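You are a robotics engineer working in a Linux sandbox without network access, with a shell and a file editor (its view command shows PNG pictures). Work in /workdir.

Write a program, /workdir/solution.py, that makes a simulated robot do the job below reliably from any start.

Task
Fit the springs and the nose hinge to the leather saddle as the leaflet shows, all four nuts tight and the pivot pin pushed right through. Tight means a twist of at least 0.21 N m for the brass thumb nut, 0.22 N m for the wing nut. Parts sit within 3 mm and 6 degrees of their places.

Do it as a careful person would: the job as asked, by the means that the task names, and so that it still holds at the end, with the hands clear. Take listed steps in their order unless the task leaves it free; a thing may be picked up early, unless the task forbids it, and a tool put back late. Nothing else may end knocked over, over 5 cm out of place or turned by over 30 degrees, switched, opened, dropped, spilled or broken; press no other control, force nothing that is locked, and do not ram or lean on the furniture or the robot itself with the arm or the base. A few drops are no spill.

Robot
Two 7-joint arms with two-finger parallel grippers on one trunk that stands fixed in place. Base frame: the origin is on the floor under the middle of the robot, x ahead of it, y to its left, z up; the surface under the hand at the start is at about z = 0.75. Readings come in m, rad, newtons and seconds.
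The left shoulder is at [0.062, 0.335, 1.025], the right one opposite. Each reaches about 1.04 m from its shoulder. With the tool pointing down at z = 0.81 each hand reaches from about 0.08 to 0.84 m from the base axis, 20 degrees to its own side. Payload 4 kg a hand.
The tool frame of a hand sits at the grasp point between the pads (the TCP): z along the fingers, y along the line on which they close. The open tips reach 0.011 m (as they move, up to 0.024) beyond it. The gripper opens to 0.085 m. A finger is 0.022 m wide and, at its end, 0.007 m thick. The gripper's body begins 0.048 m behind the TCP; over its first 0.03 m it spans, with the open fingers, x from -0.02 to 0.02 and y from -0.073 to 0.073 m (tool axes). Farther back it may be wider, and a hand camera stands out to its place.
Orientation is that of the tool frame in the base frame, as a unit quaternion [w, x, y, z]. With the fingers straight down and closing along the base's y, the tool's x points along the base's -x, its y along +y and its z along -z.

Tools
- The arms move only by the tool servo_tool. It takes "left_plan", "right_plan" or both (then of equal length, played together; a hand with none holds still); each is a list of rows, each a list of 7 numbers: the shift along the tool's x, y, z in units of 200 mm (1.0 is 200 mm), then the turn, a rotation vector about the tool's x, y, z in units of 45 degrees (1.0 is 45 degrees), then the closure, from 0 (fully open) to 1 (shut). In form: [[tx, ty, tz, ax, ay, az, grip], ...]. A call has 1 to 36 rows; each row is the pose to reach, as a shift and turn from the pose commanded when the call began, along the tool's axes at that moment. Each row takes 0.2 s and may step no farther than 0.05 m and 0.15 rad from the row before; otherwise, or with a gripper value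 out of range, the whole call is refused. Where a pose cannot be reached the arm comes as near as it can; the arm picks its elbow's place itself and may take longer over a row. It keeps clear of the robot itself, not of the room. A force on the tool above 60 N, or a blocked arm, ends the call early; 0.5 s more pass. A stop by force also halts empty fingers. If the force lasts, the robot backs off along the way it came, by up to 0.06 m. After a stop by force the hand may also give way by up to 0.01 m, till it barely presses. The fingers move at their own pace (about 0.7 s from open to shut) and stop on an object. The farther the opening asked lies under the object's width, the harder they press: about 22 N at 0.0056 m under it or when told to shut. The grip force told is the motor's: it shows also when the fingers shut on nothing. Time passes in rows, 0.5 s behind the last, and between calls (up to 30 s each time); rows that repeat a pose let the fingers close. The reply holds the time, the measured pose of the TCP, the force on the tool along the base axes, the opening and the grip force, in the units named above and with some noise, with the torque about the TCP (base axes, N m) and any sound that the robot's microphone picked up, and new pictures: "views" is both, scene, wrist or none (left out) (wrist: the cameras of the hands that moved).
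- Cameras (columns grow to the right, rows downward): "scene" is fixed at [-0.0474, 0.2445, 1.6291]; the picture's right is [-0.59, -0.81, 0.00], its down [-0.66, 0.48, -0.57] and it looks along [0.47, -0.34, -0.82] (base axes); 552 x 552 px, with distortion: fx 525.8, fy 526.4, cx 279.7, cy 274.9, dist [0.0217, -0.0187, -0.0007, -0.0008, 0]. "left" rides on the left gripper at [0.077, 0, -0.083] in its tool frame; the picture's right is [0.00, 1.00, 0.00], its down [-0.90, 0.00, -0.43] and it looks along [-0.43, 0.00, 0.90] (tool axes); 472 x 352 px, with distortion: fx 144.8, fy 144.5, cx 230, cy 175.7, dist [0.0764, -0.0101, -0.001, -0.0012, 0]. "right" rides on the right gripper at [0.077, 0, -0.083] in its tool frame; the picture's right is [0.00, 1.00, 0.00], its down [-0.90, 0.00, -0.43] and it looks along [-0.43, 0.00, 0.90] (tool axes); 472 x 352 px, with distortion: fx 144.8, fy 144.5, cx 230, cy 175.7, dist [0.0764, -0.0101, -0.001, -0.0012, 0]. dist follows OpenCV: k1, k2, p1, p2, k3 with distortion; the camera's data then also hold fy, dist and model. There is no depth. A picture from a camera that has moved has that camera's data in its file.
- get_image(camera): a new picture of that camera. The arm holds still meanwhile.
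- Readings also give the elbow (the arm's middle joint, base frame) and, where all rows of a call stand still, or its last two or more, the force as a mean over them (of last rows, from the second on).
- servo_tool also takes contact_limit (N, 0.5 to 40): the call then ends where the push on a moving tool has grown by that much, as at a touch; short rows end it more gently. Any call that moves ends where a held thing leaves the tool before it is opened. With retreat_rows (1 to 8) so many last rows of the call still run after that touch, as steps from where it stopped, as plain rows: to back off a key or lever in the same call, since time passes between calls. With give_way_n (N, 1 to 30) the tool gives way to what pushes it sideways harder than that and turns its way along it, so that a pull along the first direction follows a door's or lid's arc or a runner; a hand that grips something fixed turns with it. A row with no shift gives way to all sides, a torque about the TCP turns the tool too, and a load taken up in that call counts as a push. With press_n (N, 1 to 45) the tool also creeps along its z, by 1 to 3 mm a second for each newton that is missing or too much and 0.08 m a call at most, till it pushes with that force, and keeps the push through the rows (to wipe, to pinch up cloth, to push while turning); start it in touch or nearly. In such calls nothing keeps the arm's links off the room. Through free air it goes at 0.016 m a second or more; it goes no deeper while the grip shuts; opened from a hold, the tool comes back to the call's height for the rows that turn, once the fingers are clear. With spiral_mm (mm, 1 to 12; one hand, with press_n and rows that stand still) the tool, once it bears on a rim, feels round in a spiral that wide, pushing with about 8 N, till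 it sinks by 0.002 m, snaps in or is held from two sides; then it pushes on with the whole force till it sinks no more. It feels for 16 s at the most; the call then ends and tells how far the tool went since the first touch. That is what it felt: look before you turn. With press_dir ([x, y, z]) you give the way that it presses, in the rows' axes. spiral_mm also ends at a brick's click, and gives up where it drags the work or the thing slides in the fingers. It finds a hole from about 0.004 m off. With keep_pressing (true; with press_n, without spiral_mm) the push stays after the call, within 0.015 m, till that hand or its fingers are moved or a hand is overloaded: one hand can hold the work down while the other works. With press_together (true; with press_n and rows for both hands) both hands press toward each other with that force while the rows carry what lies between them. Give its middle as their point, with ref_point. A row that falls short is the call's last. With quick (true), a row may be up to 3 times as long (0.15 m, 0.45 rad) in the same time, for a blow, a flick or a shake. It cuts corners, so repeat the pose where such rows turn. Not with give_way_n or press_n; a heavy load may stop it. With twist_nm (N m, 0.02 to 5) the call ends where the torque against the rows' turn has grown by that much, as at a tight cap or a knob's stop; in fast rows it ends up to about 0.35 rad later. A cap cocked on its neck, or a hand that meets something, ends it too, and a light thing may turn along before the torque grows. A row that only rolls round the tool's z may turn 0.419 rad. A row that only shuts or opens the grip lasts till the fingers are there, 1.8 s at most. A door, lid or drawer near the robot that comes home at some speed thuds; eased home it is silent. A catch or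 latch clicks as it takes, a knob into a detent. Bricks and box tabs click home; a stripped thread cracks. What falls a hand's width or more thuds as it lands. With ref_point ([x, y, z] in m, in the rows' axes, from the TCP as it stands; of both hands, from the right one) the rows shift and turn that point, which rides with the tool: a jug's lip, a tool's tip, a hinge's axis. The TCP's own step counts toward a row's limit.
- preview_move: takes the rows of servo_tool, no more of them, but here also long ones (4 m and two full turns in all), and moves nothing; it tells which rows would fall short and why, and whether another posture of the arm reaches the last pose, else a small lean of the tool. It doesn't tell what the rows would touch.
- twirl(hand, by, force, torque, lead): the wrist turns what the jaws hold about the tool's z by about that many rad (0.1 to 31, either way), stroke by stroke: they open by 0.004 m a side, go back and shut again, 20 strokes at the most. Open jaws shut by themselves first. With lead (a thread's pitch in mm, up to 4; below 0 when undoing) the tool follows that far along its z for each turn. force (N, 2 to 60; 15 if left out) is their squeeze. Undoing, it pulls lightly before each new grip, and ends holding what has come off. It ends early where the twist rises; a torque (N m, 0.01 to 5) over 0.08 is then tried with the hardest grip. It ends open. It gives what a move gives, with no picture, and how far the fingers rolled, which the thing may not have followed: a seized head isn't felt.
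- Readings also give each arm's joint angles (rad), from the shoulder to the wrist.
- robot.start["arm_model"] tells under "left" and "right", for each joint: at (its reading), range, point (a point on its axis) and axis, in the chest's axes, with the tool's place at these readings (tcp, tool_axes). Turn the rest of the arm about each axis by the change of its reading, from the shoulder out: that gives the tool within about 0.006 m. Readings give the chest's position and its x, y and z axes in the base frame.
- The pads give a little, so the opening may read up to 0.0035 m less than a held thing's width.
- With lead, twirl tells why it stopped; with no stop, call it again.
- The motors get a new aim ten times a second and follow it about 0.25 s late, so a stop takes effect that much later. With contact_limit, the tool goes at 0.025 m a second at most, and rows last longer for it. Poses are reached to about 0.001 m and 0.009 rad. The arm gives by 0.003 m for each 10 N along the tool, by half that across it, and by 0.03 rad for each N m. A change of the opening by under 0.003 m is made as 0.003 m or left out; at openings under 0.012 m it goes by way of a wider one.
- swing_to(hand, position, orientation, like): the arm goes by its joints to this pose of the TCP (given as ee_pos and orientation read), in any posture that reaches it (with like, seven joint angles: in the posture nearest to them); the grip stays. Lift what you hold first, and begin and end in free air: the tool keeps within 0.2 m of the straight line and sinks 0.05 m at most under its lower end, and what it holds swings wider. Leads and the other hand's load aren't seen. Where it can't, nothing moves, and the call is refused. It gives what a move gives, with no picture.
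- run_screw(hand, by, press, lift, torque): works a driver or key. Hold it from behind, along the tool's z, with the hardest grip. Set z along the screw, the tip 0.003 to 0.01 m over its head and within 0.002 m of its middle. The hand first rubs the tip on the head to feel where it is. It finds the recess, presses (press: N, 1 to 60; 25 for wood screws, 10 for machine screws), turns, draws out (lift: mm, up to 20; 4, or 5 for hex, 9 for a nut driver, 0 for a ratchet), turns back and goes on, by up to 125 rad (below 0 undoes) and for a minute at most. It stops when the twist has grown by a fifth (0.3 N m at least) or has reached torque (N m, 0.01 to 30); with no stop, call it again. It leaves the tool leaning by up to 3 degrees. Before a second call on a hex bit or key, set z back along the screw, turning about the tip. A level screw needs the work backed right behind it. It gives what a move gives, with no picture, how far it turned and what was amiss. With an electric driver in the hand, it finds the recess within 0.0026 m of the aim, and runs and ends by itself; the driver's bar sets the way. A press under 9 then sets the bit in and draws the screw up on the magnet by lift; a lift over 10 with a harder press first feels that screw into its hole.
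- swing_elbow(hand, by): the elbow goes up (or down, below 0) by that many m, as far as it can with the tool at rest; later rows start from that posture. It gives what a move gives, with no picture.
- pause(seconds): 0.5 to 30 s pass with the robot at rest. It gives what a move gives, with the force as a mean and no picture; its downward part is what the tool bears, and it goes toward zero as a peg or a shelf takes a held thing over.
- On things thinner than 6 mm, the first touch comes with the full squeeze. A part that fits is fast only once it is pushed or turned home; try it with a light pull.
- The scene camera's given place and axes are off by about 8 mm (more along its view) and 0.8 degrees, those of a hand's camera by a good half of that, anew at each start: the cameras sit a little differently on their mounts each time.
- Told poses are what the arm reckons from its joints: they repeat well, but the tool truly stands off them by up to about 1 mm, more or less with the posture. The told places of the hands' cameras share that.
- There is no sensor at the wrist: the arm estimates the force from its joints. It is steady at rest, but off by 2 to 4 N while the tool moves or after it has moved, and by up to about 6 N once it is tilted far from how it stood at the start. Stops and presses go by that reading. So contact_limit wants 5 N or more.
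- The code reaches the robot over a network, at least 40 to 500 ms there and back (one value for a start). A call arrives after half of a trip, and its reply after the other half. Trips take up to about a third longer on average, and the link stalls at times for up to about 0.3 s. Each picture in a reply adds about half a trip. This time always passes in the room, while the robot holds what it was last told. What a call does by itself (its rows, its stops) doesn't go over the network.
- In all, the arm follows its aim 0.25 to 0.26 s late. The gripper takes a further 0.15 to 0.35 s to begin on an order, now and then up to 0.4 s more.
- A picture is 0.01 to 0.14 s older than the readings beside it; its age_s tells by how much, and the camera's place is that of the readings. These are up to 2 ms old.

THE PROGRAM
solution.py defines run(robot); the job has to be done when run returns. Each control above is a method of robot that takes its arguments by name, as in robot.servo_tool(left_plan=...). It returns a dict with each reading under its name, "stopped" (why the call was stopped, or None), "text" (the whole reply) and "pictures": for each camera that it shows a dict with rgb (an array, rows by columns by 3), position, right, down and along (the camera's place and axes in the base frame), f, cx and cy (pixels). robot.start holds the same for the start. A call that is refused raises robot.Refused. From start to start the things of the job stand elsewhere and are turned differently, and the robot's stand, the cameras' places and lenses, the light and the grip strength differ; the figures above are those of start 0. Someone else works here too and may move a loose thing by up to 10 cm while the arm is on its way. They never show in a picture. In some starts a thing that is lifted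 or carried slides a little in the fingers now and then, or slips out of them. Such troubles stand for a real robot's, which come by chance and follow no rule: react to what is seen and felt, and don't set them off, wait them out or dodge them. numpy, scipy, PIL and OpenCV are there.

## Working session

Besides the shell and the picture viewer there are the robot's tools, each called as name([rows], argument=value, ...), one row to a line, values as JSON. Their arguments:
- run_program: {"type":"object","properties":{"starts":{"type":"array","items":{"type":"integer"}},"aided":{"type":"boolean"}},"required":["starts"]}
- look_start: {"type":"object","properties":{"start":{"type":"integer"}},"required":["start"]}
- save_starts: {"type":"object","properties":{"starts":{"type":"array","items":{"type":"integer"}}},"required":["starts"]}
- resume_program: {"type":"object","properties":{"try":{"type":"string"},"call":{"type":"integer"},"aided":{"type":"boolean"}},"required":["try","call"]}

Start 0 reads:
clock: 0.0
left_ee_pos: [0.5404, 0.0567, 1.0798]
left_orientation: [0.0, 0.0, 1.0, 0.0]
left_contact_force: [0.0, 0.0, 0.0]
left_moment: [0.0, 0.0, 0.0]
left_grip_width: 0.0851
left_gripper_force: 0.1
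left_joint angles: [0.389, 0.621, -0.284, 0.902, 0.164, 1.635, 2.531]
left_elbow: [0.2879, 0.2429, 1.3679]
right_ee_pos: [0.4602, -0.2898, 1.0675]
right_orientation: [0.0, 0.0, 1.0, 0.0]
right_contact_force: [0.0, 0.0, 0.0]
right_moment: [0.0, 0.0, 0.0]
right_grip_width: 0.0851
right_gripper_force: 0.0
right_joint angles: [-0.745, 0.585, -1.44, 1.506, 0.579, 1.552, 2.461]
right_elbow: [0.219, -0.4919, 1.379]
chest position: [-0.0, -0.0001, 1.0248]
chest axes: [[1.0, -0.0002, 0.0], [0.0002, 1.0, 0.0], [0.0, 0.0, 1.0]]
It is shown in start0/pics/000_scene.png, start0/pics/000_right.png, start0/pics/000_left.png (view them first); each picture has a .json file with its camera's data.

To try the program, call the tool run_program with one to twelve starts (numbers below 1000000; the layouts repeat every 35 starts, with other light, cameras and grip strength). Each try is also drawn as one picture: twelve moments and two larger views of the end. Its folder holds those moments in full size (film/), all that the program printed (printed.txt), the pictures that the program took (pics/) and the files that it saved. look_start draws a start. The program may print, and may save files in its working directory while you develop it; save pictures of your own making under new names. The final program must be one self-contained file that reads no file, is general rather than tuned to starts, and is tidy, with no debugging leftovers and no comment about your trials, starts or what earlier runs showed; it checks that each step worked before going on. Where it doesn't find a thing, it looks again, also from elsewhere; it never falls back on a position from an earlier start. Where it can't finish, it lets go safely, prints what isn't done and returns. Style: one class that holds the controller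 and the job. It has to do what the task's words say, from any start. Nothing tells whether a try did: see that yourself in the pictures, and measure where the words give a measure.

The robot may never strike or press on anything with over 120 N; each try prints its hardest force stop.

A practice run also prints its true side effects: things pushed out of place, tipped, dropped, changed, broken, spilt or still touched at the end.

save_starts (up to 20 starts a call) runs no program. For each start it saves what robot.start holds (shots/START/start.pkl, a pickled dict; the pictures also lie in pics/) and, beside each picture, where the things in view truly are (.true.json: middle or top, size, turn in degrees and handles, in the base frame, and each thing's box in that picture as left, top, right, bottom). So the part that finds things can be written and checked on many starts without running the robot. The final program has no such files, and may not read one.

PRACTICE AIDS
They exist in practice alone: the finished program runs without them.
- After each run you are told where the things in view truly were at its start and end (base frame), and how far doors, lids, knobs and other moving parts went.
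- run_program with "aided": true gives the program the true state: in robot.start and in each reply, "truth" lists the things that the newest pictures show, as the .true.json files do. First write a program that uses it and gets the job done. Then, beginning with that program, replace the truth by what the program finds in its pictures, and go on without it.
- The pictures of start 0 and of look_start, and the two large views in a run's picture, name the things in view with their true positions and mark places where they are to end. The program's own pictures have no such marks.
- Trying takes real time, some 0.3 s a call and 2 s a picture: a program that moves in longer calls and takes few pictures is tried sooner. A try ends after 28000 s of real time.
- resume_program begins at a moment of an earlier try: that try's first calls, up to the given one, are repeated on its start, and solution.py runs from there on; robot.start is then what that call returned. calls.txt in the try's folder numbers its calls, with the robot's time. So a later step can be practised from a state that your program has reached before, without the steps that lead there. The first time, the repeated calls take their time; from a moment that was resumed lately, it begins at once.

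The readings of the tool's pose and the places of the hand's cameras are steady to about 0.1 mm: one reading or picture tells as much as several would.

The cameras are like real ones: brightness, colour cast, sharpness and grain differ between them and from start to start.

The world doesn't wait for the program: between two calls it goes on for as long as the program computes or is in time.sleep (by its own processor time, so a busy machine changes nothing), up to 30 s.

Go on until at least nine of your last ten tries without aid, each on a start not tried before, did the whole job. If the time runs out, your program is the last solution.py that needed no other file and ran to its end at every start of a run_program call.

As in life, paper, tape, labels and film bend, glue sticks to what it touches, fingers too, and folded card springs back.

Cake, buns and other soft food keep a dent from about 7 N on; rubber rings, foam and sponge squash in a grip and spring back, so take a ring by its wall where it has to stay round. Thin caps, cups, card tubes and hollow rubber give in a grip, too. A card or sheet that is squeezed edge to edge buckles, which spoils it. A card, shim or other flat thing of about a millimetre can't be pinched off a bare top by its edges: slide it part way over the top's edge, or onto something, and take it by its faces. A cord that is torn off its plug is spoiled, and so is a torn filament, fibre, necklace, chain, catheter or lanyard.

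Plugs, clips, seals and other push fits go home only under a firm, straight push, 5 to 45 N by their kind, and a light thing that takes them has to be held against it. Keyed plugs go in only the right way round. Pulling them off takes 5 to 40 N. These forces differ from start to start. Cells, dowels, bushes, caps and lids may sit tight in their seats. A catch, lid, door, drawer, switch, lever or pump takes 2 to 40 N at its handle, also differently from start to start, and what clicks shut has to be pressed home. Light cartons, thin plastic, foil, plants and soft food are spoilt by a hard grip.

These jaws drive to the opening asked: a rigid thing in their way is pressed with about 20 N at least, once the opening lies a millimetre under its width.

```bash
cd /workdir && ls -laR . | head -60 && cat start0/pics/*.json; nproc; free -g; python3 --version
```

```text
.:
total 16
drwxr-xr-x  4 agent agent 4096 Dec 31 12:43 .
drwxr-xr-x 22 root  root  4096 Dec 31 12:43 ..
drwxr-xr-x  2 agent agent 4096 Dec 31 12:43 pics
drwxr-xr-x  3 agent agent 4096 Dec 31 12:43 start0

./pics:
total 8
drwxr-xr-x 2 agent agent 4096 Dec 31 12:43 .
drwxr-xr-x 4 agent agent 4096 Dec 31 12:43 ..

./start0:
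total 12
drwxr-xr-x 3 agent agent 4096 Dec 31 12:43 .
drwxr-xr-x 4 agent agent 4096 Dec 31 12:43 ..
drwxr-xr-x 2 agent agent 4096 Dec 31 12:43 pics

./start0/pics:
total 1028
drwxr-xr-x 2 agent agent   4096 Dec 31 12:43 .
drwxr-xr-x 3 agent agent   4096 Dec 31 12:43 ..
-rw-r--r-- 1 agent agent    274 Jan  1  1970 000_left.json
-rw-r--r-- 1 agent agent 281161 Jan  1  1970 000_left.png
-rw-r--r-- 1 agent agent    274 Jan  1  1970 000_right.json
-rw-r--r-- 1 agent agent 257603 Jan  1  1970 000_right.png
-rw-r--r-- 1 agent agent    280 Jan  1  1970 000_scene.json
-rw-r--r-- 1 agent agent 489743 Jan  1  1970 000_scene.png
{"position": [0.4634, 0.058, 1.1636], "right": [0.0001, 1.0, -0.0005], "down": [0.9016, 0.0001, 0.4326], "along": [0.4326, -0.0005, -0.9016], "f": 144.8, "cx": 230.0, "cy": 175.7, "fy": 144.5, "dist": [0.0764, -0.0101, -0.001, -0.0012, 0], "model": "radial", "age_s": 0.128}{"position": [0.3822, -0.2899, 1.1499], "right": [0.0002, 1.0, -0.0], "down": [0.9016, -0.0002, 0.4327], "along": [0.4327, -0.0002, -0.9016], "f": 144.8, "cx": 230.0, "cy": 175.7, "fy": 144.5, "dist": [0.0764, -0.0101, -0.001, -0.0012, 0], "model": "radial", "age_s": 0.139}{"position": [-0.0474, 0.2445, 1.6291], "right": [-0.5868, -0.8097, 0.0], "down": [-0.6627, 0.4802, -0.5747], "along": [0.4653, -0.3372, -0.8184], "f": 525.8, "cx": 279.7, "cy": 274.9, "fy": 526.4, "dist": [0.0217, -0.0187, -0.0007, -0.0008, 0], "model": "radial", "age_s": 0.108}2
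               total        used        free      shared  buff/cache   available
Mem:               3           0           3           0           0           3
Swap:              0           0           0
Python 3.13.15
```

View /workdir/start0/pics/000_scene.png

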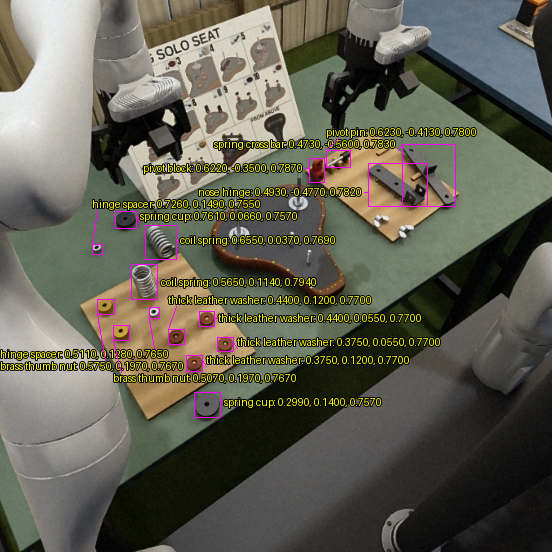

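View /workdir/start0/pics/000_right.png

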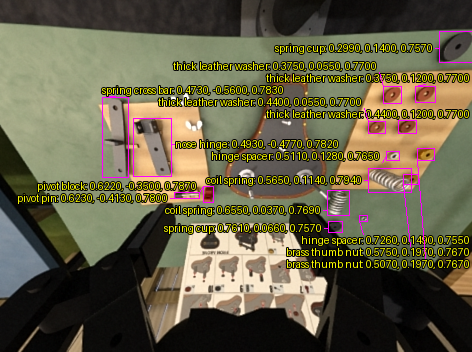

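View /workdir/start0/pics/000_left.png

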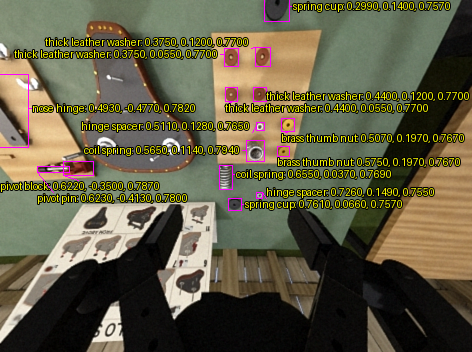

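save_starts(starts=[0,1,2,3,4,5,6,7,8,9,10,11,12,13,14,15,16,17,18,19])

```text
shots/0: start.pkl, pics/000_scene.true.json, pics/000_right.true.json, pics/000_left.true.json
shots/1: start.pkl, pics/000_scene.true.json, pics/000_right.true.json, pics/000_left.true.json
shots/2: start.pkl, pics/000_scene.true.json, pics/000_right.true.json, pics/000_left.true.json
shots/3: start.pkl, pics/000_scene.true.json, pics/000_right.true.json, pics/000_left.true.json
shots/4: start.pkl, pics/000_scene.true.json, pics/000_right.true.json, pics/000_left.true.json
shots/5: start.pkl, pics/000_scene.true.json, pics/000_right.true.json, pics/000_left.true.json
shots/6: start.pkl, pics/000_scene.true.json, pics/000_right.true.json, pics/000_left.true.json
shots/7: start.pkl, pics/000_scene.true.json, pics/000_right.true.json, pics/000_left.true.json
shots/8: start.pkl, pics/000_scene.true.json, pics/000_right.true.json, pics/000_left.true.json
shots/9: start.pkl, pics/000_scene.true.json, pics/000_right.true.json, pics/000_left.true.json
shots/10: start.pkl, pics/000_scene.true.json, pics/000_right.true.json, pics/000_left.true.json
shots/11: start.pkl, pics/000_scene.true.json, pics/000_right.true.json, pics/000_left.true.json
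shots/12: start.pkl, pics/000_scene.true.json, pics/000_right.true.json, pics/000_left.true.json
shots/13: start.pkl, pics/000_scene.true.json, pics/000_right.true.json, pics/000_left.true.json
shots/14: start.pkl, pics/000_scene.true.json, pics/000_right.true.json, pics/000_left.true.json
shots/15: start.pkl, pics/000_scene.true.json, pics/000_right.true.json, pics/000_left.true.json
shots/16: start.pkl, pics/000_scene.true.json, pics/000_right.true.json, pics/000_left.true.json
shots/17: start.pkl, pics/000_scene.true.json, pics/000_right.true.json, pics/000_left.true.json
shots/18: start.pkl, pics/000_scene.true.json, pics/000_right.true.json, pics/000_left.true.json
shots/19: start.pkl, pics/000_scene.true.json, pics/000_right.true.json, pics/000_left.true.json
```

```bash
cd /workdir && ls -R shots/0 && cat shots/0/pics/000_scene.true.json && echo && python3 -c "
import pickle
d=pickle.load(open('shots/0/start.pkl','rb'))
for k,v in d.items():
    if k=='pictures':
        for c,p in v.items(): print(c,{a:(b if a!='rgb' else b.shape) for a,b in p.items()})
    else: print(k,':',v)
"
```

```text
shots/0:
pics
start.pkl

shots/0/pics:
000_left.json
000_left.png
000_left.true.json
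000_right.json
000_right.png
000_right.true.json
000_scene.json
000_scene.png
000_scene.true.json
{"time_s": 0.0, "things": [{"name": "coil spring", "centre": [0.655, 0.037, 0.769], "size": [0.038, 0.038, 0.068], "yaw": -90.0, "tilt": 90, "foot_top_z": [0.744, 0.794], "box": [145, 225, 176, 259]}, {"name": "spring cup", "centre": [0.761, 0.066, 0.757], "size": [0.042, 0.042, 0.014], "yaw": -172.0, "tilt": 0, "foot_top_z": [0.75, 0.764], "box": [115, 211, 136, 228]}, {"name": "thick leather washer", "centre": [0.44, 0.12, 0.77], "size": [0.028, 0.028, 0.006], "yaw": -90.0, "tilt": 0, "foot_top_z": [0.767, 0.773], "box": [168, 329, 184, 344]}, {"name": "coil spring", "centre": [0.565, 0.114, 0.794], "size": [0.038, 0.038, 0.068], "yaw": 123.0, "tilt": 0, "foot_top_z": [0.76, 0.828], "box": [131, 264, 157, 299]}, {"name": "spring cup", "centre": [0.299, 0.14, 0.757], "size": [0.042, 0.042, 0.014], "yaw": 141.0, "tilt": 0, "foot_top_z": [0.75, 0.764], "box": [194, 392, 220, 417]}, {"name": "thick leather washer", "centre": [0.44, 0.055, 0.77], "size": [0.028, 0.028, 0.006], "yaw": -90.0, "tilt": 0, "foot_top_z": [0.767, 0.773], "box": [199, 311, 214, 326]}, {"name": "spring cross bar", "centre": [0.473, -0.56, 0.783], "size": [0.188, 0.028, 0.032], "yaw": -11.0, "tilt": 5, "foot_top_z": [0.759, 0.807], "box": [402, 144, 455, 206]}, {"name": "thick leather washer", "centre": [0.375, 0.12, 0.77], "size": [0.028, 0.028, 0.006], "yaw": -90.0, "tilt": 0, "foot_top_z": [0.767, 0.773], "box": [186, 355, 202, 371]}, {"name": "hinge spacer", "centre": [0.511, 0.128, 0.765], "size": [0.018, 0.018, 0.011], "yaw": 155.0, "tilt": 0, "foot_top_z": [0.76, 0.771], "box": [149, 307, 159, 318]}, {"name": "thick leather washer", "centre": [0.375, 0.055, 0.77], "size": [0.028, 0.028, 0.006], "yaw":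 -90.0, "tilt": 0, "foot_top_z": [0.767, 0.773], "box": [217, 337, 233, 351]}, {"name": "hinge spacer", "centre": [0.726, 0.149, 0.755], "size": [0.018, 0.018, 0.011], "yaw": 16.0, "tilt": 0, "foot_top_z": [0.75, 0.761], "box": [92, 244, 102, 254]}, {"name": "nose hinge", "centre": [0.493, -0.477, 0.782], "size": [0.038, 0.145, 0.028], "yaw": -86.0, "tilt": 0, "foot_top_z": [0.768, 0.796], "box": [368, 163, 427, 206]}, {"name": "pivot block", "centre": [0.622, -0.35, 0.787], "size": [0.027, 0.024, 0.054], "yaw": -1.0, "tilt": 0, "foot_top_z": [0.76, 0.814], "box": [309, 158, 324, 182]}, {"name": "pivot pin", "centre": [0.623, -0.413, 0.78], "size": [0.068, 0.017, 0.017], "yaw": -86.0, "tilt": 0, "foot_top_z": [0.771, 0.789], "box": [326, 150, 350, 167]}, {"name": "brass thumb nut", "centre": [0.575, 0.197, 0.767], "size": [0.028, 0.028, 0.015], "yaw": -90.0, "tilt": 0, "foot_top_z": [0.76, 0.775], "box": [97, 299, 114, 314]}, {"name": "brass thumb nut", "centre": [0.507, 0.197, 0.767], "size": [0.028, 0.028, 0.015], "yaw": -90.0, "tilt": 0, "foot_top_z": [0.76, 0.775], "box": [113, 325, 129, 340]}]}
stopped : None
text : clock: 0.0
left_ee_pos: [0.5404, 0.0567, 1.0798]
left_orientation: [0.0, 0.0, 1.0, 0.0]
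left_contact_force: [0.0, 0.0, 0.0]
left_moment: [0.0, 0.0, 0.0]
left_grip_width: 0.0851
left_gripper_force: 0.1
left_joint angles: [0.389, 0.621, -0.284, 0.902, 0.164, 1.635, 2.531]
left_elbow: [0.2879, 0.2429, 1.3679]
right_ee_pos: [0.4602, -0.2898, 1.0675]
right_orientation: [0.0, 0.0, 1.0, 0.0]
right_contact_force: [0.0, 0.0, 0.0]
right_moment: [0.0, 0.0, 0.0]
right_grip_width: 0.0851
right_gripper_force: 0.0
right_joint angles: [-0.745, 0.585, -1.44, 1.506, 0.579, 1.552, 2.461]
right_elbow: [0.219, -0.4919, 1.379]
chest position: [-0.0, -0.0001, 1.0248]
chest axes: [[1.0, -0.0002, 0.0], [0.0002, 1.0, 0.0], [0.0, 0.0, 1.0]]
clock : 0.0
left_ee_pos : [0.5404, 0.0567, 1.0798]
left_orientation : [0.0, 0.0, 1.0, 0.0]
left_contact_force : [0.0, 0.0, 0.0]
left_moment : [0.0, 0.0, 0.0]
left_grip_width : 0.0851
left_gripper_force : 0.1
left_joint angles : [0.389, 0.621, -0.284, 0.902, 0.164, 1.635, 2.531]
left_elbow : [0.2879, 0.2429, 1.3679]
right_ee_pos : [0.4602, -0.2898, 1.0675]
right_orientation : [0.0, 0.0, 1.0, 0.0]
right_contact_force : [0.0, 0.0, 0.0]
right_moment : [0.0, 0.0, 0.0]
right_grip_width : 0.0851
right_gripper_force : 0.0
right_joint angles : [-0.745, 0.585, -1.44, 1.506, 0.579, 1.552, 2.461]
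right_elbow : [0.219, -0.4919, 1.379]
chest position : [-0.0, -0.0001, 1.0248]
chest axes : [[1.0, -0.0002, 0.0], [0.0002, 1.0, 0.0], [0.0, 0.0, 1.0]]
scene {'position': array([-0.0474,  0.2445,  1.6291]), 'right': array([-0.5868, -0.8097,  0.    ]), 'down': array([-0.6627,  0.4802, -0.5747]), 'along': array([ 0.4653, -0.3372, -0.8184]), 'f': 525.8, 'cx': 279.7, 'cy': 274.9, 'fy': 526.4, 'dist': array([ 0.0217, -0.0187, -0.0007, -0.0008,  0.    ]), 'model': 'radial', 'age_s': 0.108, 'rgb': (552, 552, 3)}
right {'position': array([ 0.3822, -0.2899,  1.1499]), 'right': array([ 2.e-04,  1.e+00, -0.e+00]), 'down': array([ 9.016e-01, -2.000e-04,  4.327e-01]), 'along': array([ 4.327e-01, -2.000e-04, -9.016e-01]), 'f': 144.8, 'cx': 230.0, 'cy': 175.7, 'fy': 144.5, 'dist': array([ 0.0764, -0.0101, -0.001 , -0.0012,  0.    ]), 'model': 'radial', 'age_s': 0.139, 'rgb': (352, 472, 3)}
left {'position': array([0.4634, 0.058 , 1.1636]), 'right': array([ 1.e-04,  1.e+00, -5.e-04]), 'down': array([9.016e-01, 1.000e-04, 4.326e-01]), 'along': array([ 4.326e-01, -5.000e-04, -9.016e-01]), 'f': 144.8, 'cx': 230.0, 'cy': 175.7, 'fy': 144.5, 'dist': array([ 0.0764, -0.0101, -0.001 , -0.0012,  0.    ]), 'model': 'radial', 'age_s': 0.128, 'rgb': (352, 472, 3)}
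arm_model : {'left': {'at': [0.38956, 0.62151, -0.28397, 0.90234, 0.16424, 1.63572, 2.53003], 'range': [[-3.05433, 3.05433], [-2.19911, 2.19911], [-3.05433, 3.05433], [0.03491, 2.53073], [-3.05433, 3.05433], [-2.04204, 2.04204], [-3.05433, 3.05433]], 'point': [[0.06, 0.33, -0.1284], [0.062, 0.335, 0.0], [0.1778, 0.2943, 0.171], [0.2875, 0.2427, 0.3431], [0.454, 0.1181, 0.3577], [0.5405, 0.0573, 0.3646], [0.5404, 0.0571, 0.1972]], 'axis': [[0.0, 0.0, -1.0], [0.3798, 0.925, 0.0], [0.5387, -0.2212, 0.813], [0.5754, 0.8014, -0.1632], [0.8169, -0.5732, 0.0652], [0.5744, 0.8186, -0.0001], [0.0003, -0.0003, -1.0]], 'slides': [False, False, False, False, False, False, False], 'tcp': [0.5405, 0.057, 0.0551], 'tool_axes': [[-1.0, 0.0003, -0.0003], [0.0003, 1.0, -0.0003], [0.0003, -0.0003, -1.0]]}, 'right': {'at': [-0.7456, 0.58399, -1.43972, 1.50639, 0.57875, 1.55195, 2.46057], 'range': [[-3.05433, 3.05433], [-2.19911, 2.19911], [-3.05433, 3.05433], [0.03491, 2.53073], [-3.05433, 3.05433], [-2.04204, 2.04204], [-3.05433, 3.05433]], 'point': [[0.06, -0.33, -0.1284], [0.0564, -0.334, 0.0], [0.1372, -0.4173, 0.1755], [0.2191, -0.4918, 0.3545], [0.3778, -0.3565, 0.3542], [0.46, -0.2898, 0.3523], [0.4601, -0.2896, 0.1848]], 'axis': [[0.0, 0.0, 1.0], [0.6784, 0.7347, 0.0], [-0.405, 0.374, -0.8343], [-0.519, 0.6571, 0.5466], [-0.7772, -0.629, 0.0182], [-0.6291, 0.7773, -0.0003], [-0.0007, -0.0002, 1.0]], 'slides': [False, False, False, False, False, False, False], 'tcp': [0.4602, -0.2896, 0.0428], 'tool_axes': [[-1.0, 0.0006, -0.0007], [0.0006, 1.0, 0.0002], [0.0007, 0.0002, -1.0]]}}
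```

save_starts(starts=[20,21,22,23,24,25,26,27,28,29,30,31,32,33,34])

```text
shots/20: start.pkl, pics/000_scene.true.json, pics/000_right.true.json, pics/000_left.true.json
shots/21: start.pkl, pics/000_scene.true.json, pics/000_right.true.json, pics/000_left.true.json
shots/22: start.pkl, pics/000_scene.true.json, pics/000_right.true.json, pics/000_left.true.json
shots/23: start.pkl, pics/000_scene.true.json, pics/000_right.true.json, pics/000_left.true.json
shots/24: start.pkl, pics/000_scene.true.json, pics/000_right.true.json, pics/000_left.true.json
shots/25: start.pkl, pics/000_scene.true.json, pics/000_right.true.json, pics/000_left.true.json
shots/26: start.pkl, pics/000_scene.true.json, pics/000_right.true.json, pics/000_left.true.json
shots/27: start.pkl, pics/000_scene.true.json, pics/000_right.true.json, pics/000_left.true.json
shots/28: start.pkl, pics/000_scene.true.json, pics/000_right.true.json, pics/000_left.true.json
shots/29: start.pkl, pics/000_scene.true.json, pics/000_right.true.json, pics/000_left.true.json
shots/30: start.pkl, pics/000_scene.true.json, pics/000_right.true.json, pics/000_left.true.json
shots/31: start.pkl, pics/000_scene.true.json, pics/000_right.true.json, pics/000_left.true.json
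shots/32: start.pkl, pics/000_scene.true.json, pics/000_right.true.json, pics/000_left.true.json
shots/33: start.pkl, pics/000_scene.true.json, pics/000_right.true.json, pics/000_left.true.json
shots/34: start.pkl, pics/000_scene.true.json, pics/000_right.true.json, pics/000_left.true.json
```

```bash
cd /workdir && mkdir -p v && python3 -c "
import cv2,numpy as np
im=cv2.imread('shots/0/pics/000_scene.png')
cv2.imwrite('v/a.png',cv2.resize(im[0:440,60:500],None,fx=3,fy=3,interpolation=cv2.INTER_CUBIC))
for k in range(3):
  ims=[cv2.imread(f'shots/{i}/pics/000_scene.png')[0:460,30:552] for i in range(12*k,min(12*k+12,35))]
  while len(ims)<12: ims.append(ims[0]*0)
  cv2.imwrite(f'v/m{k}.png',np.vstack([np.hstack(ims[i*4:i*4+4]) for i in range(3)]))
"
```

```text
(no output)
```

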